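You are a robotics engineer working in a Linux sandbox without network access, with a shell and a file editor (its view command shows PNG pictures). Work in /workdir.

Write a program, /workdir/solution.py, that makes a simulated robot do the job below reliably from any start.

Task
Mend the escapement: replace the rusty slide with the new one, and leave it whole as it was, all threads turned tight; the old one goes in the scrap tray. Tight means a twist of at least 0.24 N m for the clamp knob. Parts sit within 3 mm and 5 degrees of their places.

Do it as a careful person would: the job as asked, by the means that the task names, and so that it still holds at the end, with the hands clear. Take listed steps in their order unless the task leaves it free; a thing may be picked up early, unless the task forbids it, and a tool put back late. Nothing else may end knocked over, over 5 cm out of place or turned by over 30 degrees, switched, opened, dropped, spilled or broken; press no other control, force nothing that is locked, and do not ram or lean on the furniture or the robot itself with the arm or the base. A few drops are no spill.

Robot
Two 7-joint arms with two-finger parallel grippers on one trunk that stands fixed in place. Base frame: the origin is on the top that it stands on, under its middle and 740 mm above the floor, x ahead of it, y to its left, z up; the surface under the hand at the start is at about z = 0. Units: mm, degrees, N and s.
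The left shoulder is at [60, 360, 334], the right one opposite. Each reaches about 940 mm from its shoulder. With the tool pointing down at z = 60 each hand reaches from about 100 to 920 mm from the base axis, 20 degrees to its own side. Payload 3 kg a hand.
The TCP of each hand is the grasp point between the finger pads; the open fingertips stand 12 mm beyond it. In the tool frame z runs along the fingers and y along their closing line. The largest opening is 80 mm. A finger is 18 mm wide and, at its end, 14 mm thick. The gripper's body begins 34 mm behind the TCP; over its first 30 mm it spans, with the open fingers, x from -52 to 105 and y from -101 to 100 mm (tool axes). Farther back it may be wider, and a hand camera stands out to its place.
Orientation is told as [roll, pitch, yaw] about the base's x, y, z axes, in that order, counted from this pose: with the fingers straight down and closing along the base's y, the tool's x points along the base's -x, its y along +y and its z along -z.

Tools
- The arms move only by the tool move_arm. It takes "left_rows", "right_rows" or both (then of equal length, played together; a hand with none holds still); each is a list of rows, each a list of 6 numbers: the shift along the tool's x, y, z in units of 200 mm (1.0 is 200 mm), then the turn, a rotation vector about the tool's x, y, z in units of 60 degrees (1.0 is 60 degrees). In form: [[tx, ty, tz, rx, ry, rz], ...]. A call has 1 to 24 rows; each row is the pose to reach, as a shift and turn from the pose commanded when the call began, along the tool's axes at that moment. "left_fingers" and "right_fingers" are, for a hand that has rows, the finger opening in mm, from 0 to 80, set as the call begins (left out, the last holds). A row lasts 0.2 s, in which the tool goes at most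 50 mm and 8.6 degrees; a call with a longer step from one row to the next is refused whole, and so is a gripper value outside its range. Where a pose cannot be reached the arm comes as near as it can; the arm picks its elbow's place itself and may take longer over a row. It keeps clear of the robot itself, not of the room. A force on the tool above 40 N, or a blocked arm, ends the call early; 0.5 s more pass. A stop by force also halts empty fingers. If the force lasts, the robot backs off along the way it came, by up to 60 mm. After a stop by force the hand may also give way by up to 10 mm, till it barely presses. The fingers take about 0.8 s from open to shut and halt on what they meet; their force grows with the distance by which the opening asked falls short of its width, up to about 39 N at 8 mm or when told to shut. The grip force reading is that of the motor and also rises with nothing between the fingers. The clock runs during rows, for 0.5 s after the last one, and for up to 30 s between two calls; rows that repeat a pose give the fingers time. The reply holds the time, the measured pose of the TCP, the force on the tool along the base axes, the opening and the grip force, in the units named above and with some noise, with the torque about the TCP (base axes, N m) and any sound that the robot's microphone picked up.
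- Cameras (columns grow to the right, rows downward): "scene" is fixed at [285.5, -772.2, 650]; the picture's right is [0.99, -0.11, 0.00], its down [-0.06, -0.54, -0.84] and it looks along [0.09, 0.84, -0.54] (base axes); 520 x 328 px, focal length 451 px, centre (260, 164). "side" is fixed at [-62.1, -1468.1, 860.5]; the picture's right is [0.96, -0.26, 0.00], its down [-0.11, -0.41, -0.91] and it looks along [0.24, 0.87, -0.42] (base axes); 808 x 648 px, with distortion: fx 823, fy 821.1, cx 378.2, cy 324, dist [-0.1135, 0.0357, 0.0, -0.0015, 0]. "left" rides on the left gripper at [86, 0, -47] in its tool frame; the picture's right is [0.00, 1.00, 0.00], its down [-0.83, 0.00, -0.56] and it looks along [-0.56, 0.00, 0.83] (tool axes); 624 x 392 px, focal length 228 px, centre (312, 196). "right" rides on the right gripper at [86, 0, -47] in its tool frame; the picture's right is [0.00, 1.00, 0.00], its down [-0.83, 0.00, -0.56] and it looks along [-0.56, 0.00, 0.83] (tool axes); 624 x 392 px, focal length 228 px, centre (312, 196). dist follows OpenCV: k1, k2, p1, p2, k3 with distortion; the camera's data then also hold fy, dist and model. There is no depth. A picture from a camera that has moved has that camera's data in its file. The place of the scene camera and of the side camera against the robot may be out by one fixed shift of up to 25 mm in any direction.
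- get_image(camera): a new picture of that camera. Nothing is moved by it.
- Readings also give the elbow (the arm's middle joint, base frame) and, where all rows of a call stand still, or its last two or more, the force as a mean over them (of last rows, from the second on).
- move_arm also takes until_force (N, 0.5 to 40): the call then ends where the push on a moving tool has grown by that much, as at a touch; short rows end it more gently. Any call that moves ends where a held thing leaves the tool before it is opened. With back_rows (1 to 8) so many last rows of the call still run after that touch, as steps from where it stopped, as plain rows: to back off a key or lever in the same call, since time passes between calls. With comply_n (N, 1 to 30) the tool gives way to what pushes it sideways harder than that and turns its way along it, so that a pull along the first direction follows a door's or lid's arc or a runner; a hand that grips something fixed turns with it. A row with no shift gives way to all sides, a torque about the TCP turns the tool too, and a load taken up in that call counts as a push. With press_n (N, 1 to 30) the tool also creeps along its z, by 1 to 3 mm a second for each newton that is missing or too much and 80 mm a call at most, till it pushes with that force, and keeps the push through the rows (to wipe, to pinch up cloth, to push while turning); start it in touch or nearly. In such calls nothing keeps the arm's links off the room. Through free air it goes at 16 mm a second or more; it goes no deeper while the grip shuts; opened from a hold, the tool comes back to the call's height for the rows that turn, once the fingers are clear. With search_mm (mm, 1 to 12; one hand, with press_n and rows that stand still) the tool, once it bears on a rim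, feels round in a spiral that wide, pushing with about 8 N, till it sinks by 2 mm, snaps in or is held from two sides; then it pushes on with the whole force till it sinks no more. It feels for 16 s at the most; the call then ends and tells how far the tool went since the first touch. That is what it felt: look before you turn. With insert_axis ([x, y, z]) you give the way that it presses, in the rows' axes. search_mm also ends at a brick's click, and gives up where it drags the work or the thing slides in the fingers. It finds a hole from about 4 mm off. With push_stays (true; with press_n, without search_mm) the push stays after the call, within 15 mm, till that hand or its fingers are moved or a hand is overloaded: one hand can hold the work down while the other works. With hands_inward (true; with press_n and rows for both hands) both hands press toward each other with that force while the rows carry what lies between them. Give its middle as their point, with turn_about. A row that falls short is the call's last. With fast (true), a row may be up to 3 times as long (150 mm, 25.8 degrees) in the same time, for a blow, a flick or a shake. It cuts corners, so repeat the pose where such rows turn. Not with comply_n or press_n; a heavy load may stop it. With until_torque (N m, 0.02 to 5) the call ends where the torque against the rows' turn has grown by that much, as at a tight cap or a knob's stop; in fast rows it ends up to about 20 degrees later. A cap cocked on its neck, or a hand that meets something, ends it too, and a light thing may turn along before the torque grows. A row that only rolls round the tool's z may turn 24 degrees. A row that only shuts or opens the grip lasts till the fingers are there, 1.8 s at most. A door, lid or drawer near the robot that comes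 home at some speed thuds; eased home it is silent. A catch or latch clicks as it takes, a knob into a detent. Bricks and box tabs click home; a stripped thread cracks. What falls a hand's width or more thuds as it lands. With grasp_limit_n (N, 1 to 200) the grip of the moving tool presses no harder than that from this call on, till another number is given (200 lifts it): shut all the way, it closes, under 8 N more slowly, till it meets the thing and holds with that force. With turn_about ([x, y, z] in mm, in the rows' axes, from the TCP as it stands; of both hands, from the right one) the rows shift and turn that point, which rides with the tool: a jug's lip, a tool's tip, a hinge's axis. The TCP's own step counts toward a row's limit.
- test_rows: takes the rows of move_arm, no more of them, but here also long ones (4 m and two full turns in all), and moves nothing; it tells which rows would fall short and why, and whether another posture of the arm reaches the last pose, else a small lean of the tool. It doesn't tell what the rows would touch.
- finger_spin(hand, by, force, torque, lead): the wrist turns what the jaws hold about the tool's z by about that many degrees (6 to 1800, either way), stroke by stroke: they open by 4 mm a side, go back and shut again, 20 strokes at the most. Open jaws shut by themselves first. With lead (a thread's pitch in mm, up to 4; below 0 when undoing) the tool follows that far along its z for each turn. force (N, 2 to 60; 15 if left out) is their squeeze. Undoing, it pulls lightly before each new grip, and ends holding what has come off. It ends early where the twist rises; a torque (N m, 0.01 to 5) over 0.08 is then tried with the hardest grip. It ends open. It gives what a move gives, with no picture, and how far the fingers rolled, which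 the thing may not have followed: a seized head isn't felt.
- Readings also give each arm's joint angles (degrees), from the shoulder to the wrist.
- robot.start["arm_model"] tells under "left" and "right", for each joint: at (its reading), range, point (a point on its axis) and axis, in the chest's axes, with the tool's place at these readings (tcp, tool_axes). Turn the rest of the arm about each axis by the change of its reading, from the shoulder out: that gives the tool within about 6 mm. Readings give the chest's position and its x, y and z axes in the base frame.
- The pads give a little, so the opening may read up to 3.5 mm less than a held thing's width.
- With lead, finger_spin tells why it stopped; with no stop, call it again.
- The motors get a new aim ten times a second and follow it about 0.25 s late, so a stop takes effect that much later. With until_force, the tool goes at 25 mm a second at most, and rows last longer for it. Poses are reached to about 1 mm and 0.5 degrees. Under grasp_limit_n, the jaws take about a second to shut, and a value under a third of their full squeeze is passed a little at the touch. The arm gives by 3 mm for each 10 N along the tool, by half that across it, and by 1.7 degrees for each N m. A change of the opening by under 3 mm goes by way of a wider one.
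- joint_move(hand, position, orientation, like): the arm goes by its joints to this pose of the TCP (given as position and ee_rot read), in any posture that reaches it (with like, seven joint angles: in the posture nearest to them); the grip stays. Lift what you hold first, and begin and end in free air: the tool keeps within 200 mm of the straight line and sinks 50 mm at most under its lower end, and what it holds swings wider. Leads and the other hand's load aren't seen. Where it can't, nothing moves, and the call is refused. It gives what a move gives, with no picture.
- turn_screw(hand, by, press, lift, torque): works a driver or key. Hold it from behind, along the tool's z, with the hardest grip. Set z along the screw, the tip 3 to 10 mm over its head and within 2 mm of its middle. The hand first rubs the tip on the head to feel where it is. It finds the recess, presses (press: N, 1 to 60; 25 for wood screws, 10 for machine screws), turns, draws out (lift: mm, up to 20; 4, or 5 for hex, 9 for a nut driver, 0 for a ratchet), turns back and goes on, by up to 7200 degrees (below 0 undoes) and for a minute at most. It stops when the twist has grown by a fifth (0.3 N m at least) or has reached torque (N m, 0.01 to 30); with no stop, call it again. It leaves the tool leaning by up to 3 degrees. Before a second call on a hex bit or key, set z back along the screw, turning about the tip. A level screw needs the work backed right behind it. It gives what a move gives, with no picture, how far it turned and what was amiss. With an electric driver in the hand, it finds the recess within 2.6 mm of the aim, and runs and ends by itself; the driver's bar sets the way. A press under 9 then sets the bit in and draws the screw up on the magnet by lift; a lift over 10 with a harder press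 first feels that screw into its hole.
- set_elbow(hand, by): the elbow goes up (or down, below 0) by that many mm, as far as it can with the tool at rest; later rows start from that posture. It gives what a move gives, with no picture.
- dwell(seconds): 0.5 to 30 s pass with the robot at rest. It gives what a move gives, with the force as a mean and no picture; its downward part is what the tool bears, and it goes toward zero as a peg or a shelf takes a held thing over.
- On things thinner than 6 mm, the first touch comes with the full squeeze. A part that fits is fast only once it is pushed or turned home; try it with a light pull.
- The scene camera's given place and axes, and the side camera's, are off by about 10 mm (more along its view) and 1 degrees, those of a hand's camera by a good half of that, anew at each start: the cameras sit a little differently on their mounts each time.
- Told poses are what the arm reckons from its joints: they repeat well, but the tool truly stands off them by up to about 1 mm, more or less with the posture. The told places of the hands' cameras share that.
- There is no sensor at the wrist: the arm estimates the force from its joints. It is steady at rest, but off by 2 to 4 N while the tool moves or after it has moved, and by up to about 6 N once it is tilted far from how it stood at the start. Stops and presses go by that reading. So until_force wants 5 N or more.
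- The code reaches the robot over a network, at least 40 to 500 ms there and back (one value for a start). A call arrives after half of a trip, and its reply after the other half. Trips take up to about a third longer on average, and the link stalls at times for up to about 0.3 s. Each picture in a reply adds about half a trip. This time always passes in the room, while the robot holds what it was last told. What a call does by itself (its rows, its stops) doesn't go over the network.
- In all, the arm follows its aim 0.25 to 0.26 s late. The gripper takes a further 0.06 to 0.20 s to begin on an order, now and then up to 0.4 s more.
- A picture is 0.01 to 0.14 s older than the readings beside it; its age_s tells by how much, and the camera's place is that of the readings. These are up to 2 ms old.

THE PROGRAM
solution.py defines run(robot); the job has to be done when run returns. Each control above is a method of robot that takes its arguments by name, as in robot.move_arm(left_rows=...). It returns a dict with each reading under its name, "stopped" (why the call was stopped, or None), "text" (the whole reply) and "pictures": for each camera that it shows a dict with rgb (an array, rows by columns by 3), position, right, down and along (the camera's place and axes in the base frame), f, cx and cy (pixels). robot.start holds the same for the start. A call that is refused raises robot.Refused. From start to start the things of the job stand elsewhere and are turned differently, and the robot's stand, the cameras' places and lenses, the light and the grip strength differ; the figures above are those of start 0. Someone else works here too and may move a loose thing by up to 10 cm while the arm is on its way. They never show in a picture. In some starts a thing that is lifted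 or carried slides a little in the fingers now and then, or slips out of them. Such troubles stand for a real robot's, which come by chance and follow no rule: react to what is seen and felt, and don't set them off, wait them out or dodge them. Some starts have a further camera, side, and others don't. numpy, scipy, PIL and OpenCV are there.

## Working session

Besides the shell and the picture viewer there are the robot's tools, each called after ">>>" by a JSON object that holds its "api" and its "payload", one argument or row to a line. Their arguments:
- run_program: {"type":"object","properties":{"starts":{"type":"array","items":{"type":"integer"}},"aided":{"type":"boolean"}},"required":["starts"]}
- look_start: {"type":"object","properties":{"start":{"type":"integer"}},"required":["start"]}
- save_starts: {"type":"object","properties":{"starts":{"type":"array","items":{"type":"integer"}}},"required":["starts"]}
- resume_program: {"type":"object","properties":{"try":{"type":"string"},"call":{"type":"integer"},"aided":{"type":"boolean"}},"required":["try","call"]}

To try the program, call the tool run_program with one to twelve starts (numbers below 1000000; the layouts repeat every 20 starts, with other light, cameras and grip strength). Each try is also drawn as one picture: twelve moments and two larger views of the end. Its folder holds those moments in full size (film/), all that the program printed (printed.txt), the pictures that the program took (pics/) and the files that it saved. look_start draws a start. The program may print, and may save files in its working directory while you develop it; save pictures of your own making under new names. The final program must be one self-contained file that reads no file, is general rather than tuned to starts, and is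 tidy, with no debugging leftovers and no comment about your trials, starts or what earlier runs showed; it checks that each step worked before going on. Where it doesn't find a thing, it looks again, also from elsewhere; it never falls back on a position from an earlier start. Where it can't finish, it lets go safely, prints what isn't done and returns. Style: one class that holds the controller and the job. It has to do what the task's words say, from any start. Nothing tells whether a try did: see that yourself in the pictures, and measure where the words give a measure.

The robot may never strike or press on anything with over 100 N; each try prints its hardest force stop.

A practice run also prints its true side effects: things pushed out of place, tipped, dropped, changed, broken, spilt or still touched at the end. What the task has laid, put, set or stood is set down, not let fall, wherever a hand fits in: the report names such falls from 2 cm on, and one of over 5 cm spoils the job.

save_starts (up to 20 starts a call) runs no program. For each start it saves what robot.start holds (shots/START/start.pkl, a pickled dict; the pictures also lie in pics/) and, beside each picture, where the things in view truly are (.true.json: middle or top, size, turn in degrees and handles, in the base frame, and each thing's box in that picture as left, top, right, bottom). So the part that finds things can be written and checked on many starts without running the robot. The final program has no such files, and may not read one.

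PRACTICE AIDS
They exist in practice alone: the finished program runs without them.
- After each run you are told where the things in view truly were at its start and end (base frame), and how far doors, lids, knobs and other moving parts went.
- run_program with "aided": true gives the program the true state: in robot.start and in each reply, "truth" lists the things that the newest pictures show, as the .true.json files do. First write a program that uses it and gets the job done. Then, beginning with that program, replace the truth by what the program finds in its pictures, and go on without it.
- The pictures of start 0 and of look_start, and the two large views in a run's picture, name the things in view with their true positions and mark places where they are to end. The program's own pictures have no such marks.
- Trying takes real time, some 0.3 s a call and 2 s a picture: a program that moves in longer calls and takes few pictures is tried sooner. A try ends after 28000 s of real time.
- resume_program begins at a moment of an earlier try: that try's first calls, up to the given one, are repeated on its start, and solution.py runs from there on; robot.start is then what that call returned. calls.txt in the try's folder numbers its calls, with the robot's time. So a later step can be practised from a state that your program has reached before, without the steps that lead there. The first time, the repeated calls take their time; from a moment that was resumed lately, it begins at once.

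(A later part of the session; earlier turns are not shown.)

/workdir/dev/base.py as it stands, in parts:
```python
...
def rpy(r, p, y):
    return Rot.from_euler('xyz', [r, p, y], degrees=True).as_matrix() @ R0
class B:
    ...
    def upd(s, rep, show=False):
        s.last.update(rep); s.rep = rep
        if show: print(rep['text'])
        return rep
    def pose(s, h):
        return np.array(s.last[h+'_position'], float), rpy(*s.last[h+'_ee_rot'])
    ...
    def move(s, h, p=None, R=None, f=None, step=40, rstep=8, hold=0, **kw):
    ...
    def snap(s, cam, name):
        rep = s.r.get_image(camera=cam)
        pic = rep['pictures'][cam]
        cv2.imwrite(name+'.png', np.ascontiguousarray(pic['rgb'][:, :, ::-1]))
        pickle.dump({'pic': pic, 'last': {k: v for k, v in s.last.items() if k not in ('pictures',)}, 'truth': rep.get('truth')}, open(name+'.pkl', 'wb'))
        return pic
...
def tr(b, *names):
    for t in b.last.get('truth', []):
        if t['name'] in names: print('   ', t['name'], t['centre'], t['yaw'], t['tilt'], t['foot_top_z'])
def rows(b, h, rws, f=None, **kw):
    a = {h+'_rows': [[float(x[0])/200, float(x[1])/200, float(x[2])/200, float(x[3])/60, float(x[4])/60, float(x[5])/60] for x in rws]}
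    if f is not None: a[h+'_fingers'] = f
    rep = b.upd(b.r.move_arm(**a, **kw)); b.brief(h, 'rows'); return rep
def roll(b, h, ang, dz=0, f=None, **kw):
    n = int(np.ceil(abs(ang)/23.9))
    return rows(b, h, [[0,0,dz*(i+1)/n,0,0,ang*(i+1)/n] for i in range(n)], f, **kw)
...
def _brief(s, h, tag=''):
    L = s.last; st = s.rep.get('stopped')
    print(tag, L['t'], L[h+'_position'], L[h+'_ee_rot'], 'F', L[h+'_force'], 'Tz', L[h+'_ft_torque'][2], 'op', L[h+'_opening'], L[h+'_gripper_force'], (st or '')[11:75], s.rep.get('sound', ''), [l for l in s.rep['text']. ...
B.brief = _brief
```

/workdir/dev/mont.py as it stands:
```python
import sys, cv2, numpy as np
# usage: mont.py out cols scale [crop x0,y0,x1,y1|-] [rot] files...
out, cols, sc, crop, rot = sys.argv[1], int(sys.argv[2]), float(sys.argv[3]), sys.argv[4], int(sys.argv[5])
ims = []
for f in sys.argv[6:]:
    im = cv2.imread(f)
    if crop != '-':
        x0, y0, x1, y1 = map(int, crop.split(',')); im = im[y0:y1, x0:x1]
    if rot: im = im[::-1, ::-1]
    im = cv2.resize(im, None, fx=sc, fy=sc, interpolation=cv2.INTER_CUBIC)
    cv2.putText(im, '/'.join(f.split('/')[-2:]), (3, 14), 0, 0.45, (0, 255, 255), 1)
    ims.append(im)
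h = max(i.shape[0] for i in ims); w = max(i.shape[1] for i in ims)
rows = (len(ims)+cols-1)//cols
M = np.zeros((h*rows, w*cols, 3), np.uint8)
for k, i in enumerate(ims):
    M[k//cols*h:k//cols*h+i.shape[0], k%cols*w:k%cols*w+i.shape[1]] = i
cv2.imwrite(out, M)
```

>>> {"api": "resume_program", "payload": {
  "try": "008_start0",
  "call": 142,
  "aided": true
}}

```text
start 0: the program ran to its end; ended at 430 s after 48 calls; force stops 5, the hardest at 40 N; side effects: esc knob is still touched; picture: runs/009_start0/film.png
truly, at the start (base frame, mm): new slide middle [241.0, -173.0, 10.0], turned 3.0 degrees; cover plate middle [240.0, -20.0, 68.0], turned -90.0 degrees; clamp knob middle [240.0, -20.0, 87.0], turned -90.0 degrees; scrap tray top [210.0, 260.0, 4.0], turned -90.0 degrees; leaflet middle [447.0, 195.0, 133.0], turned -74.0 degrees; scrap tray middle [210.0, 260.0, 15.0], turned -90.0 degrees
truly, at the end (base frame, mm): new slide middle [240.0, -21.0, 52.0], turned -90.0 degrees; cover plate middle [240.0, -20.0, 68.0], turned -90.0 degrees; clamp knob middle [240.0, -20.0, 95.0], turned -90.0 degrees; leaflet middle [447.0, 195.0, 133.0], turned -74.0 degrees; scrap tray middle [210.0, 260.0, 15.0], turned -90.0 degrees
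 at 40 N']
move 400.9 [240.6, -20.1, 105.1] [-0.2, -0.2, -90.2] F [-0.8, -0.2, -1.3] Tz 0.14 op 41.9 27.2   ['stops so far: 5, the hardest at 40 N']
move 402.0 [239.5, -19.7, 106.3] [0.4, 0.3, -89.7] F [-0.7, 0.0, -1.4] Tz 0.08 op 41.9 27.5   ['stops so far: 5, the hardest at 40 N']
    cover plate [239.0, -20.0, 97.0] -90.0 1 [92.0, 103.0]
rows 407.4 [240.4, -20.7, 76.5] [0.3, 0.1, -89.7] F [0.0, 0.3, 0.4] Tz 0.09 op 41.9 27.2 row 22 (left hand): the force on the tool changed by as much as   ['stops so far: 5, the hardest at 40 N']
    cover plate [240.0, -21.0, 68.0] -90.0 0 [63.0, 73.0]
rows 408.6 [240.3, -19.7, 76.3] [0.3, 0.1, -89.7] F [0.2, 0.0, -0.3] Tz 0.17 op 61.9 0.0   ['stops so far: 5, the hardest at 40 N']
move 409.8 [239.4, -20.4, 149.4] [-0.2, 0.0, -90.3] F [-1.0, -0.3, 0.1] Tz 0.07 op 61.9 0.1   ['stops so far: 5, the hardest at 40 N']
    cover plate [240.0, -20.0, 68.0] -90.0 0 [63.0, 73.0]
move 412.5 [419.2, -139.2, 151.5] [0.0, 0.0, -90.2] F [0.4, 0.8, -0.6] Tz -0.06 op 61.9 0.1   ['stops so far: 5, the hardest at 40 N']
move 413.8 [419.3, -140.5, 60.6] [0.2, -0.1, -83.5] F [-0.1, -0.8, 0.3] Tz 0.01 op 61.9 0.1   ['stops so far: 5, the hardest at 40 N']
move 415.7 [418.4, -140.1, 21.6] [-0.1, 0.1, -84.1] F [0.8, 1.5, 1.1] Tz 0.15 op 61.9 0.1   ['stops so far: 5, the hardest at 40 N']
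rows 418.3 [419.2, -140.4, 22.0] [-0.1, 0.1, -84.1] F [-0.4, 0.8, 3.4] Tz 0.02 op 34.8 27.3   ['stops so far: 5, the hardest at 40 N']
move 420.1 [418.7, -139.1, 149.0] [-0.1, 0.1, -84.1] F [0.1, 0.9, -0.7] Tz 0.0 op 34.8 26.6   ['stops so far: 5, the hardest at 40 N']
    clamp knob [419.0, -139.0, 142.0] -174.0 0 [127.0, 157.0]
move 423.0 [240.3, -19.7, 149.3] [0.0, 0.0, -0.2] F [0.1, -1.4, 0.1] Tz 0.05 op 34.8 25.7   ['stops so far: 5, the hardest at 40 N']
move 424.1 [240.3, -20.5, 113.6] [0.0, 0.0, 0.2] F [0.3, 0.0, 1.1] Tz 0.06 op 34.8 26.8   ['stops so far: 5, the hardest at 40 N']
move 425.1 [239.2, -20.3, 112.8] [0.0, 0.0, 0.2] F [0.4, 0.3, 1.2] Tz -0.08 op 34.8 26.2   ['stops so far: 5, the hardest at 40 N']
move 426.2 [240.6, -19.5, 113.5] [0.0, 0.0, -0.3] F [0.1, -0.1, 0.9] Tz -0.08 op 34.8 26.8   ['stops so far: 5, the hardest at 40 N']
    clamp knob [240.0, -19.0, 106.0] -90.0 0 [92.0, 121.0]
rows 429.7 [240.2, -20.1, 101.9] [0.0, 0.0, -0.3] F [-0.6, 0.4, 2.2] Tz 0.1 op 34.8 26.1 row 13 (left hand): the force on the tool changed by as much as   ['stops so far: 5, the hardest at 40 N']
    clamp knob [240.0, -20.0, 95.0] -90.0 0 [80.0, 109.0]
```

```bash
cd /workdir; R=runs/009_start0; head -42 $R/printed.txt | cut -c1-220; tail -1 $R/calls.txt; python3 dev/mont.py v/b.png 3 1 60,0,560,392 0 $R/a0.png $R/c2.png $R/k0.png $R/k1.png $R/k2.png $R/k3.png
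```

```text
move 361.5 [239.3, -21.3, 112.6] [-0.2, 0.1, -90.0] F [0.2, -0.2, -2.0] Tz -0.02 op 23.8 27.6   ['stops so far: 5, the hardest at 40 N']
rows 367.0 [239.7, -21.2, 64.5] [-0.2, 0.1, -90.0] F [0.4, 0.7, -2.5] Tz 0.11 op 23.8 27.6 row 24 (left hand): the force on the tool changed by as much as   ['stops so far: 5, the hardest at 40 N']
    new slide [240.0, -21.0, 53.0] -90.0 1 [42.0, 63.0]
rows 368.0 [239.7, -21.2, 64.5] [-0.2, 0.1, -90.0] F [-0.2, 0.4, 0.5] Tz 0.13 op 44.9 0.0   ['stops so far: 5, the hardest at 40 N']
move 369.4 [239.6, -19.9, 150.1] [-0.2, -0.3, -89.9] F [0.0, 0.3, 0.6] Tz 0.02 op 44.9 0.0   ['stops so far: 5, the hardest at 40 N']
move 372.0 [418.7, -270.2, 148.6] [-0.1, 0.2, -90.1] F [1.4, 1.3, 0.7] Tz -0.15 op 61.8 0.1   ['stops so far: 5, the hardest at 40 N']
move 373.2 [419.5, -272.4, 41.2] [0.4, -0.1, -90.2] F [-1.0, 0.0, 0.8] Tz 0.13 op 61.8 0.0   ['stops so far: 5, the hardest at 40 N']
move 374.9 [419.1, -270.5, 14.3] [0.0, -0.1, -89.7] F [0.4, 0.8, 0.9] Tz 0.1 op 61.8 0.0   ['stops so far: 5, the hardest at 40 N']
rows 376.6 [419.1, -270.3, 14.0] [0.0, -0.1, -89.7] F [0.0, 0.9, 1.0] Tz -0.02 op 41.9 27.8   ['stops so far: 5, the hardest at 40 N']
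move 378.1 [418.9, -271.7, 149.7] [-0.4, 0.3, -90.2] F [0.4, -0.2, -1.5] Tz 0.02 op 41.9 27.8   ['stops so far: 5, the hardest at 40 N']
    cover plate [419.0, -272.0, 141.0] -90.0 1 [135.0, 146.0]
move 380.5 [239.7, -20.0, 149.3] [0.0, 0.1, -90.1] F [-0.1, -0.1, -0.9] Tz 0.04 op 41.9 28.0   ['stops so far: 5, the hardest at 40 N']
=== off [1.5, 0] 0
move 381.8 [242.0, -20.4, 105.6] [0.2, -0.3, -89.6] F [-0.3, -0.2, -0.3] Tz 0.13 op 41.9 26.9   ['stops so far: 5, the hardest at 40 N']
move 382.8 [240.8, -20.6, 106.1] [0.2, -0.3, -90.1] F [0.1, -0.3, -0.9] Tz 0.04 op 41.9 27.5   ['stops so far: 5, the hardest at 40 N']
move 383.9 [241.8, -19.5, 106.4] [-0.3, 0.3, -90.1] F [-0.5, -0.4, -0.2] Tz 0.02 op 41.9 28.2   ['stops so far: 5, the hardest at 40 N']
    cover plate [242.0, -19.0, 97.0] -90.0 0 [92.0, 103.0]
rows 386.0 [242.3, -20.0, 99.9] [-0.3, 0.3, -90.1] F [-0.6, 0.3, 2.4] Tz 0.1 op 41.9 27.6 row 6 (left hand): the force on the tool changed by as much as w  ['stops so far: 5, the hardest at 40 N']
    cover plate [242.0, -20.0, 91.0] -90.0 1 [85.0, 97.0]
rows 387.0 [242.2, -19.4, 108.0] [-0.3, 0.3, -90.0] F [0.3, -0.8, 0.1] Tz -0.1 op 41.9 27.8   ['stops so far: 5, the hardest at 40 N']
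=== off [0, 2.5] 0
move 388.1 [239.8, -18.0, 106.3] [0.2, 0.3, -90.1] F [1.1, -1.3, -0.3] Tz 0.02 op 41.9 27.0   ['stops so far: 5, the hardest at 40 N']
move 389.1 [239.8, -17.8, 105.8] [0.2, -0.3, -90.1] F [0.6, -0.4, -0.3] Tz 0.1 op 41.9 27.4   ['stops so far: 5, the hardest at 40 N']
    cover plate [240.0, -18.0, 97.0] -90.0 0 [92.0, 102.0]
rows 391.3 [239.9, -17.3, 100.0] [0.1, -0.3, -90.1] F [-0.7, -0.2, 2.3] Tz 0.11 op 41.9 27.6 row 6 (left hand): the force on the tool changed by as much as w  ['stops so far: 5, the hardest at 40 N']
    cover plate [240.0, -17.0, 91.0] -90.0 0 [86.0, 96.0]
rows 392.5 [239.9, -17.0, 107.8] [0.2, -0.3, -90.0] F [0.0, -0.3, -1.1] Tz 0.0 op 41.9 27.6   ['stops so far: 5, the hardest at 40 N']
=== off [0, 0] 2
move 393.5 [240.1, -19.6, 106.1] [-0.2, -0.2, -88.2] F [0.0, 0.4, -1.3] Tz 0.2 op 41.9 27.8   ['stops so far: 5, the hardest at 40 N']
    cover plate [240.0, -20.0, 97.0] -88.0 0 [92.0, 103.0]
rows 397.3 [240.0, -20.8, 89.5] [-0.2, -0.2, -88.4] F [-0.7, 1.1, 2.4] Tz -0.08 op 41.9 27.9 row 14 (left hand): the force on the tool changed by as much as   ['stops so far: 5, the hardest at 40 N']
    cover plate [240.0, -21.0, 81.0] -89.0 0 [76.0, 86.0]
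rows 398.8 [239.9, -20.1, 107.7] [-0.2, -0.2, -88.2] F [-0.9, 0.6, -1.4] Tz 0.02 op 41.9 27.6   ['stops so far: 5, the hardest at 40 N']
=== off [0, 0] 0
move 399.9 [239.9, -20.0, 106.6] [-0.1, 0.3, -89.7] F [-1.1, 0.4, -1.8] Tz 0.09 op 41.9 27.0   ['stops so far: 5, the hardest at 40 N']
move 400.9 [240.6, -20.1, 105.1] [-0.2, -0.2, -90.2] F [-0.8, -0.2, -1.3] Tz 0.14 op 41.9 27.2   ['stops so far: 5, the hardest at 40 N']
move 402.0 [239.5, -19.7, 106.3] [0.4, 0.3, -89.7] F [-0.7, 0.0, -1.4] Tz 0.08 op 41.9 27.5   ['stops so far: 5, the hardest at 40 N']
    cover plate [239.0, -20.0, 97.0] -90.0 1 [92.0, 103.0]
rows 407.4 [240.4, -20.7, 76.5] [0.3, 0.1, -89.7] F [0.0, 0.3, 0.4] Tz 0.09 op 41.9 27.2 row 22 (left hand): the force on the tool changed by as much as   ['stops so far: 5, the hardest at 40 N']
    cover plate [240.0, -21.0, 68.0] -90.0 0 [63.0, 73.0]
rows 408.6 [240.3, -19.7, 76.3] [0.3, 0.1, -89.7] F [0.2, 0.0, -0.3] Tz 0.17 op 61.9 0.0   ['stops so far: 5, the hardest at 40 N']
move 409.8 [239.4, -20.4, 149.4] [-0.2, 0.0, -90.3] F [-1.0, -0.3, 0.1] Tz 0.07 op 61.9 0.1   ['stops so far: 5, the hardest at 40 N']
190 429.8 s get_image
```

```bash
cd /workdir
sed -i "s/'t:', 'stopped'/'t:', 'stop'/" dev/base.py
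cat > dev/e9.py <<'EOF'
def run(robot):
    b = B(robot)
    h = 'left'
    for i in range(14):
        rep = roll(b, h, 180, 0.625 + (0.8 if i == 0 else 0), until_torque=0.2); tr(b, 'clamp knob')
        if rep['stopped']: break
        if i == 0:
            rows(b, h, [[0,0,-2,0,0,0]]*3); rows(b, h, [[0,0,2,0,0,0]])
        rows(b, h, [[0]*6], f=48)
        roll(b, h, -180)
        rows(b, h, [[0]*6], f=0)
    print(rep['text'])
    for i in range(10):
        rep = rows(b, h, [[0,0,0,0,0,2]]*3); tr(b, 'clamp knob')
        if abs(rep['left_ft_torque'][2]) > 0.8: break
EOF
cat dev/base.py dev/e9.py > solution.py
```

```text
(no output)
```

>>> {"api": "resume_program", "payload": {
  "try": "009_start0",
  "call": 190,
  "aided": true
}}

```text
start 0: the program ran to its end; ended at 543 s after 65 calls; force stops 0; side effects: esc knob is still touched; picture: runs/010_start0/film.png
truly, at the start (base frame, mm): new slide middle [241.0, -173.0, 10.0], turned 3.0 degrees; cover plate middle [240.0, -20.0, 68.0], turned -90.0 degrees; clamp knob middle [240.0, -20.0, 87.0], turned -90.0 degrees; scrap tray top [210.0, 260.0, 4.0], turned -90.0 degrees; leaflet middle [447.0, 195.0, 133.0], turned -74.0 degrees; scrap tray middle [210.0, 260.0, 15.0], turned -90.0 degrees
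truly, at the end (base frame, mm): new slide middle [240.0, -21.0, 52.0], turned -90.0 degrees; cover plate middle [240.0, -20.0, 68.0], turned -90.0 degrees; clamp knob middle [240.0, -20.0, 87.0], turned 63.0 degrees; rusty slide middle [215.0, 244.0, 14.0], turned -90.0 degrees; leaflet middle [447.0, 195.0, 133.0], turned -74.0 degrees; scrap tray middle [210.0, 260.0, 15.0], turned -90.0 degrees
 the torque grew by the amount asked; the comm  
    clamp knob [240.0, -20.0, 87.0] 79.0 0 [72.0, 101.0]
t: 530.2
left_position: [240.8, -20.5, 100.0]
left_ee_rot: [-0.1, 0.0, -25.6]
left_force: [1.3, 0.3, -0.2]
left_ft_torque: [0.08, -0.04, -0.13]
left_opening: 34.1
left_gripper_force: 23.2
left_joint angles: [25.7, 9.0, 36.1, 152.0, -14.5, 21.3, 49.3]
left_elbow: [143.1, 265.8, 636.1]
right_position: [448.7, -501.3, 353.9]
right_ee_rot: [-0.3, 0.1, -0.1]
right_force: [-2.4, -0.8, 1.1]
right_ft_torque: [0.29, -0.01, -0.07]
right_opening: 79.8
right_gripper_force: 0.1
right_joint angles: [-32.6, -25.0, 11.7, 140.6, 5.1, 64.0, -24.1]
right_elbow: [18.1, -313.0, 655.2]
left joints allow a turn about the tool's z of: [290.0, -70.0]
chest position: [-0.0, 0.0, 334.1]
chest axes: [[1.0, 0.0, 0.0], [0.0, 1.0, 0.0], [0.0, 0.0, 1.0]]
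stops so far: 5, the hardest at 40 N
stopped in row 3 (left hand): the torque grew by the amount asked; the commanded pose is now the measured one
rows 531.4 [240.8, -20.5, 100.0] [0.0, 0.0, -27.4] F [-0.2, -0.8, -0.3] Tz 0.17 op 34.1 26.4   
    clamp knob [240.0, -20.0, 87.0] 77.0 0 [72.0, 101.0]
rows 532.7 [240.8, -20.6, 100.0] [0.0, 0.0, -29.3] F [-0.6, 0.7, 0.2] Tz 0.44 op 34.1 26.9   
    clamp knob [240.0, -20.0, 87.0] 75.0 0 [72.0, 101.0]
rows 533.9 [240.8, -20.6, 100.0] [0.0, 0.0, -31.4] F [0.0, -0.4, 0.3] Tz 0.17 op 34.1 26.0   
    clamp knob [240.0, -20.0, 87.0] 73.0 0 [72.0, 101.0]
rows 535.2 [240.8, -20.6, 100.0] [0.0, 0.0, -33.4] F [1.6, -2.5, 0.1] Tz 0.05 op 34.1 26.5   
    clamp knob [240.0, -20.0, 87.0] 72.0 0 [72.0, 101.0]
rows 536.6 [240.9, -20.7, 100.0] [0.1, 0.1, -35.2] F [-0.6, 0.5, 2.2] Tz 0.26 op 34.1 26.8   
    clamp knob [240.0, -20.0, 87.0] 70.0 0 [72.0, 101.0]
rows 537.9 [240.9, -20.7, 100.0] [0.1, 0.1, -37.1] F [-0.4, -0.7, 0.0] Tz 0.49 op 34.1 26.1   
    clamp knob [240.0, -20.0, 87.0] 69.0 0 [72.0, 101.0]
rows 539.1 [240.8, -20.7, 100.0] [0.1, 0.1, -39.2] F [-1.3, -0.2, 0.3] Tz 0.33 op 34.1 26.7   
    clamp knob [240.0, -20.0, 87.0] 67.0 0 [72.0, 101.0]
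rows 540.4 [240.8, -20.8, 100.0] [0.1, 0.1, -41.0] F [-0.5, -0.6, 0.3] Tz 0.34 op 34.1 26.9   
    clamp knob [240.0, -20.0, 87.0] 65.0 0 [72.0, 101.0]
rows 541.7 [240.8, -20.8, 99.9] [0.1, 0.1, -42.9] F [-1.5, -1.8, 1.1] Tz 0.5 op 34.1 26.7   
    clamp knob [240.0, -20.0, 87.0] 64.0 0 [72.0, 101.0]
rows 543.0 [240.8, -20.8, 99.9] [0.1, 0.1, -44.8] F [-1.0, -1.8, 0.4] Tz 0.53 op 34.1 26.8   
    clamp knob [240.0, -20.0, 87.0] 63.0 0 [72.0, 101.0]
```

```bash
cd /workdir; R=runs/010_start0; grep -v "^left\|^right\|^chest" $R/printed.txt | grep -v "op 4[78]" | cut -c1-200; tail -1 $R/calls.txt
```

```text
rows 431.1 [241.1, -19.8, 107.6] [0.1, 0.0, -179.8] F [-0.2, -0.4, 0.5] Tz 0.12 op 35.0 26.6   
    clamp knob [241.0, -20.0, 98.0] 91.0 0 [84.0, 113.0]
rows 432.3 [241.1, -19.8, 109.2] [0.1, 0.0, 179.7] F [0.1, 0.9, 0.4] Tz -0.03 op 35.0 26.9   
rows 433.2 [240.9, -19.5, 107.0] [0.1, 0.0, 179.7] F [0.0, 1.2, 0.6] Tz -0.01 op 35.0 26.8   
rows 437.8 [240.4, -19.8, 107.5] [-0.2, 0.0, -0.5] F [-0.7, -4.5, 0.4] Tz 0.04 op 34.8 26.5   
rows 440.0 [239.8, -20.1, 107.2] [-0.1, 0.0, 179.6] F [-3.5, -2.4, 1.4] Tz 0.06 op 34.8 26.7   
    clamp knob [240.0, -20.0, 94.0] -90.0 0 [79.0, 108.0]
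rows 445.2 [241.2, -20.0, 106.6] [-0.2, -0.1, -0.3] F [-0.1, -2.9, 1.0] Tz 0.01 op 34.8 27.0   
rows 447.5 [238.8, -19.9, 106.2] [-0.1, -0.1, 179.2] F [-6.1, -1.4, 2.4] Tz -0.03 op 34.8 27.0   
    clamp knob [240.0, -20.0, 93.0] 90.0 0 [79.0, 108.0]
rows 452.7 [240.6, -20.0, 106.1] [0.0, 0.0, -0.2] F [0.2, -3.9, 0.2] Tz 0.1 op 34.8 26.4   
rows 454.9 [239.3, -20.0, 105.5] [0.1, 0.2, 179.9] F [-2.6, -2.7, -0.2] Tz 0.13 op 34.8 26.5   
    clamp knob [240.0, -20.0, 93.0] -90.0 0 [78.0, 107.0]
rows 460.1 [241.3, -20.1, 105.7] [-0.1, 0.0, -0.3] F [-1.0, -3.4, 0.1] Tz 0.04 op 34.8 26.4   
rows 462.4 [238.9, -20.1, 105.1] [0.0, 0.0, 179.8] F [-6.4, -2.1, 1.0] Tz 0.01 op 34.8 26.4   
    clamp knob [240.0, -20.0, 92.0] 90.0 0 [77.0, 107.0]
rows 467.6 [241.0, -20.1, 104.8] [-0.1, -0.2, -0.2] F [0.6, 0.7, 1.3] Tz 0.08 op 34.8 26.7   
rows 469.9 [239.0, -20.1, 104.1] [-0.1, -0.1, 179.7] F [-4.7, -1.3, 2.0] Tz -0.05 op 34.8 26.9   
    clamp knob [240.0, -20.0, 91.0] -90.0 0 [77.0, 106.0]
rows 475.2 [240.7, -20.1, 104.3] [-0.1, -0.1, -0.3] F [-0.4, -2.9, 1.1] Tz 0.12 op 34.8 26.5   
rows 477.5 [239.2, -20.0, 103.9] [0.0, 0.1, 179.6] F [-6.9, -2.2, 0.9] Tz 0.0 op 34.8 26.6   
    clamp knob [240.0, -20.0, 91.0] 90.0 0 [76.0, 105.0]
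rows 482.8 [240.6, -19.9, 103.8] [-0.2, -0.2, -0.2] F [-0.5, -4.4, 0.1] Tz 0.01 op 34.8 26.4   
rows 485.1 [239.5, -20.1, 103.0] [-0.1, 0.1, 179.7] F [-2.6, -4.8, 0.0] Tz 0.04 op 34.8 26.8   
    clamp knob [240.0, -20.0, 90.0] -90.0 0 [76.0, 105.0]
rows 490.5 [241.0, -20.2, 103.5] [-0.3, -0.1, -0.4] F [-0.3, -1.8, 2.8] Tz 0.0 op 34.8 26.7   
rows 493.6 [239.3, -20.2, 103.0] [-0.1, 0.0, 179.6] F [-6.0, -2.2, 0.7] Tz 0.09 op 34.8 26.1   
    clamp knob [240.0, -20.0, 90.0] 89.0 0 [75.0, 104.0]
rows 498.6 [241.4, -20.0, 102.8] [-0.1, 0.1, -0.3] F [0.0, -3.7, -0.2] Tz 0.05 op 34.8 26.4   
rows 500.8 [238.9, -20.1, 102.4] [-0.3, -0.1, 179.7] F [-5.6, -3.0, 0.4] Tz -0.12 op 34.8 26.9   
    clamp knob [240.0, -20.0, 89.0] -90.0 0 [74.0, 103.0]
rows 506.4 [241.0, -20.2, 101.9] [-0.2, -0.1, -0.2] F [-0.8, -3.9, 0.2] Tz 0.1 op 34.8 26.4   
rows 508.7 [239.1, -20.1, 101.4] [-0.3, -0.2, 179.6] F [-5.4, -2.4, 1.4] Tz 0.05 op 34.8 26.5   
    clamp knob [240.0, -20.0, 88.0] 90.0 0 [74.0, 103.0]
rows 513.9 [240.9, -20.1, 101.2] [-0.1, -0.2, -0.3] F [-1.1, -3.5, 0.4] Tz 0.08 op 34.8 26.1   
rows 516.1 [239.3, -19.9, 100.5] [-0.3, -0.3, 179.7] F [-6.3, -3.2, 1.9] Tz 0.06 op 34.8 26.9   
    clamp knob [240.0, -20.0, 88.0] -90.0 0 [73.0, 102.0]
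rows 521.8 [240.8, -20.2, 100.6] [-0.1, 0.1, -0.3] F [0.4, -2.8, 0.9] Tz 0.15 op 34.8 26.6   
rows 524.0 [239.2, -20.1, 100.0] [-0.4, -0.2, 179.5] F [-4.5, -0.9, 2.4] Tz -0.03 op 34.8 26.6   
    clamp knob [240.0, -20.0, 87.0] 90.0 0 [72.0, 102.0]
rows 529.0 [240.8, -20.1, 100.1] [-0.1, 0.0, -0.3] F [-0.3, -4.0, 0.5] Tz 0.13 op 34.8 26.8   
rows 530.2 [240.8, -20.5, 100.0] [-0.1, 0.0, -25.6] F [1.3, 0.3, -0.2] Tz -0.13 op 34.1 23.2 row 3 (left hand): the torque grew by the amount asked; the comm  
    clamp knob [240.0, -20.0, 87.0] 79.0 0 [72.0, 101.0]
t: 530.2
stops so far: 5, the hardest at 40 N
stopped in row 3 (left hand): the torque grew by the amount asked; the commanded pose is now the measured one
rows 531.4 [240.8, -20.5, 100.0] [0.0, 0.0, -27.4] F [-0.2, -0.8, -0.3] Tz 0.17 op 34.1 26.4   
    clamp knob [240.0, -20.0, 87.0] 77.0 0 [72.0, 101.0]
rows 532.7 [240.8, -20.6, 100.0] [0.0, 0.0, -29.3] F [-0.6, 0.7, 0.2] Tz 0.44 op 34.1 26.9   
    clamp knob [240.0, -20.0, 87.0] 75.0 0 [72.0, 101.0]
rows 533.9 [240.8, -20.6, 100.0] [0.0, 0.0, -31.4] F [0.0, -0.4, 0.3] Tz 0.17 op 34.1 26.0   
    clamp knob [240.0, -20.0, 87.0] 73.0 0 [72.0, 101.0]
rows 535.2 [240.8, -20.6, 100.0] [0.0, 0.0, -33.4] F [1.6, -2.5, 0.1] Tz 0.05 op 34.1 26.5   
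    clamp knob [240.0, -20.0, 87.0] 72.0 0 [72.0, 101.0]
rows 536.6 [240.9, -20.7, 100.0] [0.1, 0.1, -35.2] F [-0.6, 0.5, 2.2] Tz 0.26 op 34.1 26.8   
    clamp knob [240.0, -20.0, 87.0] 70.0 0 [72.0, 101.0]
rows 537.9 [240.9, -20.7, 100.0] [0.1, 0.1, -37.1] F [-0.4, -0.7, 0.0] Tz 0.49 op 34.1 26.1   
    clamp knob [240.0, -20.0, 87.0] 69.0 0 [72.0, 101.0]
rows 539.1 [240.8, -20.7, 100.0] [0.1, 0.1, -39.2] F [-1.3, -0.2, 0.3] Tz 0.33 op 34.1 26.7   
    clamp knob [240.0, -20.0, 87.0] 67.0 0 [72.0, 101.0]
rows 540.4 [240.8, -20.8, 100.0] [0.1, 0.1, -41.0] F [-0.5, -0.6, 0.3] Tz 0.34 op 34.1 26.9   
    clamp knob [240.0, -20.0, 87.0] 65.0 0 [72.0, 101.0]
rows 541.7 [240.8, -20.8, 99.9] [0.1, 0.1, -42.9] F [-1.5, -1.8, 1.1] Tz 0.5 op 34.1 26.7   
    clamp knob [240.0, -20.0, 87.0] 64.0 0 [72.0, 101.0]
rows 543.0 [240.8, -20.8, 99.9] [0.1, 0.1, -44.8] F [-1.0, -1.8, 0.4] Tz 0.53 op 34.1 26.8   
    clamp knob [240.0, -20.0, 87.0] 63.0 0 [72.0, 101.0]
255 543.0 s move_arm
```

```bash
cd /workdir
cat > dev/e10.py <<'EOF'
def tq(b, h, n=8):
    v = []
    for i in range(n):
        rep = b.upd(b.r.dwell(seconds=0.5)); v.append(rep[h+'_ft_torque'][2])
    k = [t for t in b.last['truth'] if t['name']=='clamp knob'][0]
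    print('TQ %.2f sd %.2f' % (np.mean(v), np.std(v)), 'hand', b.last[h+'_ee_rot'][2], 'knob', k['yaw'], k['centre'][2], 'op', b.last[h+'_opening'], b.last[h+'_gripper_force'], [l for l in rep['text'].split('\n') if not l.startswith(('left', 'right', 'chest', 't:', 'stop'))] or '')
def run(robot):
    b = B(robot)
    h = 'left'
    tq(b, h)
    rows(b, h, [[0]*6], f=48); tq(b, h)
    k = [t for t in b.last['truth'] if t['name']=='clamp knob'][0]
    b.move(h, [240,-20,95], rpy(0,0,(k['yaw']+30)%60-30)); tq(b, h)
    rows(b, h, [[0]*6], f=0, grasp_limit_n=200); tq(b, h)
    for i in range(22):
        rep = rows(b, h, [[0,0,0,0,0,2],[0,0,0,0,0,4]]); tq(b, h, 5)
EOF
cat dev/base.py dev/e10.py > solution.py
```

```text
(no output)
```

>>> {"api": "resume_program", "payload": {
  "try": "010_start0",
  "call": 245,
  "aided": true
}}

```text
start 0: the program ran to its end; ended at 724 s after 167 calls; force stops 0; side effects: esc knob is still touched; picture: runs/011_start0/film.png
truly, at the start (base frame, mm): new slide middle [241.0, -173.0, 10.0], turned 3.0 degrees; cover plate middle [240.0, -20.0, 68.0], turned -90.0 degrees; clamp knob middle [240.0, -20.0, 87.0], turned -90.0 degrees; scrap tray top [210.0, 260.0, 4.0], turned -90.0 degrees; leaflet middle [447.0, 195.0, 133.0], turned -74.0 degrees; scrap tray middle [210.0, 260.0, 15.0], turned -90.0 degrees
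truly, at the end (base frame, mm): new slide middle [240.0, -21.0, 52.0], turned -90.0 degrees; cover plate middle [240.0, -20.0, 67.0], turned -90.0 degrees; clamp knob middle [240.0, -20.0, 87.0], turned 49.0 degrees; rusty slide middle [215.0, 244.0, 14.0], turned -90.0 degrees; leaflet middle [447.0, 195.0, 133.0], turned -74.0 degrees; scrap tray middle [210.0, 260.0, 15.0], turned -90.0 degrees
, 0.0, -4.1] F [2.6, -4.1, 1.3] Tz 0.41 op 34.5 37.5   
TQ 0.02 sd 0.10 hand -5.2 knob 63.0 87.0 op 34.3 37.2 
rows 614.3 [239.8, -20.2, 94.7] [-0.1, 0.1, -8.7] F [-0.2, -1.4, -0.3] Tz 0.17 op 34.1 36.1   
TQ -0.05 sd 0.12 hand -9.4 knob 63.0 87.0 op 34.1 36.7 
rows 621.2 [240.3, -20.2, 95.1] [0.1, 0.1, -11.9] F [0.4, -0.2, -0.6] Tz 0.6 op 33.9 36.1   
TQ 0.17 sd 0.17 hand -12.8 knob 63.0 87.0 op 33.9 35.8 
rows 628.1 [240.2, -20.2, 94.9] [0.0, 0.1, -16.0] F [0.5, -0.8, 0.4] Tz 0.66 op 33.9 35.6   
TQ 0.33 sd 0.20 hand -16.9 knob 60.0 87.0 op 34.1 35.4 
rows 635.0 [240.2, -20.2, 94.8] [0.0, 0.2, -19.7] F [1.1, -3.2, -1.1] Tz 0.56 op 34.1 36.1   
TQ 0.25 sd 0.20 hand -20.5 knob 57.0 87.0 op 34.1 35.9 
rows 641.8 [240.3, -20.3, 95.2] [0.0, 0.2, -23.5] F [-0.7, 1.7, 0.6] Tz 0.86 op 34.1 36.4   
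TQ 0.38 sd 0.13 hand -24.5 knob 54.0 87.0 op 34.1 36.6 
rows 648.6 [240.5, -20.2, 94.8] [0.0, 0.2, -27.5] F [-0.2, -0.5, 0.6] Tz 0.84 op 34.2 36.9   
TQ 0.31 sd 0.15 hand -28.7 knob 52.0 87.0 op 34.1 36.8 
rows 655.5 [240.6, -20.3, 94.6] [0.0, 0.2, -31.6] F [-0.2, 0.8, 0.2] Tz 0.72 op 34.5 37.4   
TQ 0.16 sd 0.11 hand -32.6 knob 51.0 87.0 op 34.5 37.8 
rows 662.3 [240.6, -20.4, 94.7] [0.0, 0.2, -35.9] F [-0.2, 1.3, 1.1] Tz 0.67 op 34.6 38.5   
TQ 0.14 sd 0.14 hand -36.9 knob 51.0 87.0 op 34.7 38.3 
rows 669.9 [240.3, -20.2, 94.6] [0.0, 0.2, -40.4] F [-0.6, 0.9, 0.3] Tz 0.15 op 34.8 39.2   
TQ 0.09 sd 0.14 hand -41.0 knob 51.0 87.0 op 34.7 38.9 
rows 676.7 [239.9, -19.8, 94.9] [0.0, 0.3, -43.9] F [-2.0, 1.3, 1.2] Tz 0.72 op 34.6 38.1   
TQ -0.07 sd 0.23 hand -45.3 knob 51.0 87.0 op 34.5 38.0 
rows 683.6 [239.5, -19.4, 94.9] [0.0, 0.3, -48.1] F [-2.0, 1.0, 1.2] Tz 0.28 op 34.3 37.4   
TQ -0.05 sd 0.21 hand -49.4 knob 51.0 87.0 op 34.2 37.2 
rows 690.4 [240.0, -19.9, 95.0] [0.2, 0.1, -52.2] F [0.1, 0.2, 0.8] Tz 0.3 op 34.1 36.0   
TQ -0.00 sd 0.11 hand -53.2 knob 51.0 87.0 op 33.9 35.5 
rows 697.2 [239.9, -19.8, 95.2] [0.0, 0.1, -55.7] F [0.3, -0.9, 0.5] Tz 0.69 op 33.9 35.7   
TQ 0.18 sd 0.11 hand -56.5 knob 50.0 87.0 op 34.1 36.3 
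rows 704.2 [240.0, -19.8, 95.2] [0.0, 0.1, -59.5] F [-0.3, -1.7, 0.9] Tz 0.89 op 34.2 36.8   
TQ 0.36 sd 0.11 hand -60.7 knob 50.0 87.0 op 34.2 36.5 
rows 711.1 [239.9, -19.6, 94.9] [0.0, 0.2, -63.7] F [0.4, -1.2, 0.8] Tz 0.71 op 34.5 37.5   
TQ 0.31 sd 0.14 hand -64.7 knob 49.0 87.0 op 34.5 38.1 
rows 717.9 [239.8, -19.4, 95.0] [0.0, 0.2, -67.7] F [0.7, 3.5, 1.0] Tz 0.82 op 34.7 38.9   
TQ 0.19 sd 0.16 hand -68.8 knob 49.0 87.0 op 34.7 38.6
```

```bash
cd /workdir; R=runs/011_start0; grep  "TQ\|\['" $R/printed.txt | cut -c1-200
```

```text
TQ 0.07 sd 0.03 hand -25.6 knob 79.0 87.0 op 34.1 26.5 
TQ -0.01 sd 0.02 hand -25.6 knob 79.0 87.0 op 48.0 0.1 
TQ 0.10 sd 0.04 hand 18.8 knob 79.0 87.0 op 48.0 0.1 
TQ 0.04 sd 0.07 hand 18.8 knob 79.0 87.0 op 34.7 38.7 
TQ 0.18 sd 0.09 hand 15.0 knob 75.0 87.0 op 34.7 38.9 
TQ 0.15 sd 0.06 hand 11.0 knob 71.0 87.0 op 34.7 38.8 
TQ 0.08 sd 0.08 hand 6.9 knob 68.0 87.0 op 34.7 38.8 
TQ 0.08 sd 0.11 hand 2.9 knob 65.0 87.0 op 34.6 38.0 
TQ 0.03 sd 0.17 hand -1.1 knob 63.0 87.0 op 34.5 38.3 
TQ 0.02 sd 0.10 hand -5.2 knob 63.0 87.0 op 34.3 37.2 
TQ -0.05 sd 0.12 hand -9.4 knob 63.0 87.0 op 34.1 36.7 
TQ 0.17 sd 0.17 hand -12.8 knob 63.0 87.0 op 33.9 35.8 
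TQ 0.33 sd 0.20 hand -16.9 knob 60.0 87.0 op 34.1 35.4 
TQ 0.25 sd 0.20 hand -20.5 knob 57.0 87.0 op 34.1 35.9 
TQ 0.38 sd 0.13 hand -24.5 knob 54.0 87.0 op 34.1 36.6 
TQ 0.31 sd 0.15 hand -28.7 knob 52.0 87.0 op 34.1 36.8 
TQ 0.16 sd 0.11 hand -32.6 knob 51.0 87.0 op 34.5 37.8 
TQ 0.14 sd 0.14 hand -36.9 knob 51.0 87.0 op 34.7 38.3 
TQ 0.09 sd 0.14 hand -41.0 knob 51.0 87.0 op 34.7 38.9 
TQ -0.07 sd 0.23 hand -45.3 knob 51.0 87.0 op 34.5 38.0 
TQ -0.05 sd 0.21 hand -49.4 knob 51.0 87.0 op 34.2 37.2 
TQ -0.00 sd 0.11 hand -53.2 knob 51.0 87.0 op 33.9 35.5 
TQ 0.18 sd 0.11 hand -56.5 knob 50.0 87.0 op 34.1 36.3 
TQ 0.36 sd 0.11 hand -60.7 knob 50.0 87.0 op 34.2 36.5 
TQ 0.31 sd 0.14 hand -64.7 knob 49.0 87.0 op 34.5 38.1 
TQ 0.19 sd 0.16 hand -68.8 knob 49.0 87.0 op 34.7 38.6 
```

```bash
cd /workdir; R=runs/011_start0; grep  "^rows" $R/printed.txt | sed -e 's/.*\(\[[^]]*\]\) F.*Tz/\1/' | tr '\n' ';'
```

```text
[0.0, 0.0, -25.6] 0.06 op 48.0 0.1   ;[0.0, 0.1, 18.8] 0.17 op 34.7 38.4   ;[0.0, 0.0, 15.3] 0.24 op 34.7 38.8   ;[0.0, 0.1, 11.5] 0.48 op 34.7 38.6   ;[0.0, 0.0, 7.6] 0.28 op 34.7 38.1   ;[0.0, 0.0, 3.7] 0.31 op 34.7 38.4   ;[0.0, 0.0, 0.0] 0.49 op 34.6 38.8   ;[0.0, 0.0, -4.1] 0.41 op 34.5 37.5   ;[-0.1, 0.1, -8.7] 0.17 op 34.1 36.1   ;[0.1, 0.1, -11.9] 0.6 op 33.9 36.1   ;[0.0, 0.1, -16.0] 0.66 op 33.9 35.6   ;[0.0, 0.2, -19.7] 0.56 op 34.1 36.1   ;[0.0, 0.2, -23.5] 0.86 op 34.1 36.4   ;[0.0, 0.2, -27.5] 0.84 op 34.2 36.9   ;[0.0, 0.2, -31.6] 0.72 op 34.5 37.4   ;[0.0, 0.2, -35.9] 0.67 op 34.6 38.5   ;[0.0, 0.2, -40.4] 0.15 op 34.8 39.2   ;[0.0, 0.3, -43.9] 0.72 op 34.6 38.1   ;[0.0, 0.3, -48.1] 0.28 op 34.3 37.4   ;[0.2, 0.1, -52.2] 0.3 op 34.1 36.0   ;[0.0, 0.1, -55.7] 0.69 op 33.9 35.7   ;[0.0, 0.1, -59.5] 0.89 op 34.2 36.8   ;[0.0, 0.2, -63.7] 0.71 op 34.5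 37.5   ;[0.0, 0.2, -67.7] 0.82 op 34.7 38.9   ;
```

```bash
cd /workdir
cat > dev/c1.py <<'EOF'
def run(robot):
    b = B(robot)
    T = {t['name']: t for t in robot.start['truth'] if 'centre' in t}
    pickle.dump({k: v for k, v in robot.start.items()}, open('start.pkl', 'wb'))
    p, R = b.pose('left'); b.move('left', [p[0], p[1], 440])
    b.move('left', [350, 500, 500], rpy(0,0,0))
    p, R = b.pose('right'); b.move('right', [p[0], p[1], 400])
    for i, y in enumerate((-200, -80, 40)):
        b.move('right', [320, y, 380], rpy(0,20,0), hold=2); b.snap('right', f'sv{i}')
        T.update({t['name']: t for t in pickle.load(open(f'sv{i}.pkl','rb'))['truth'] if 'centre' in t})
    K = np.array(T['cover plate']['centre'][:2] + [0.])
    pickle.dump(T, open('truth.pkl', 'wb'))
    for h, y0, sg in (('right', 90, 1), ('left', -90, -1)):
        if h == 'left': b.move(h, K+[0,60,380], rpy(0,0,0))
        for i, (z, yaw, d) in enumerate(((190, 0, 30), (125, 0, 0), (125, 90, 0), (125, 179, 0), (125, 90, 30))):
            R = rpy(0,0,sg*yaw)
            b.move(h, K+[0,0,z]+R[:,0]*d, R, hold=2); print('J', h, b.last[h+'_joint angles'], b.last[h+'_elbow'], np.round(b.pose(h)[0]-(K+[0,0,z]+R[:,0]*d),1)); b.snap(h, f'{h}{i}')
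        if h == 'right':
            rep = b.upd(robot.set_elbow(hand=h, by=100)); print('J elbow', rep['t'], rep[h+'_joint angles'], rep[h+'_elbow'], rep['text'].split('chest axes')[1][50:])
            b.move(h, K+[0,0,330], rpy(0,0,45))
            b.move(h, [430,-520,380], rpy(0,0,0))
    S = np.array(T['new slide']['centre'][:2] + [0.])
    b.move('left', K+[0,0,330], rpy(0,0,-90))
    b.move('left', S+[0,20,330], rpy(0,0,-90), hold=2); b.snap('left', 'ns0')
    if S[0] < 450:
        b.move('left', S+[0,0,130], rpy(0,0,-90), hold=2); b.snap('left', 'ns1')
EOF
cat dev/base.py dev/c1.py | sed -e 's/^B.brief = _brief/B.brief = lambda s,h,tag="": s.rep.get("stopped") and _brief(s,h,tag)/' > solution.py
```

```text
(no output)
```

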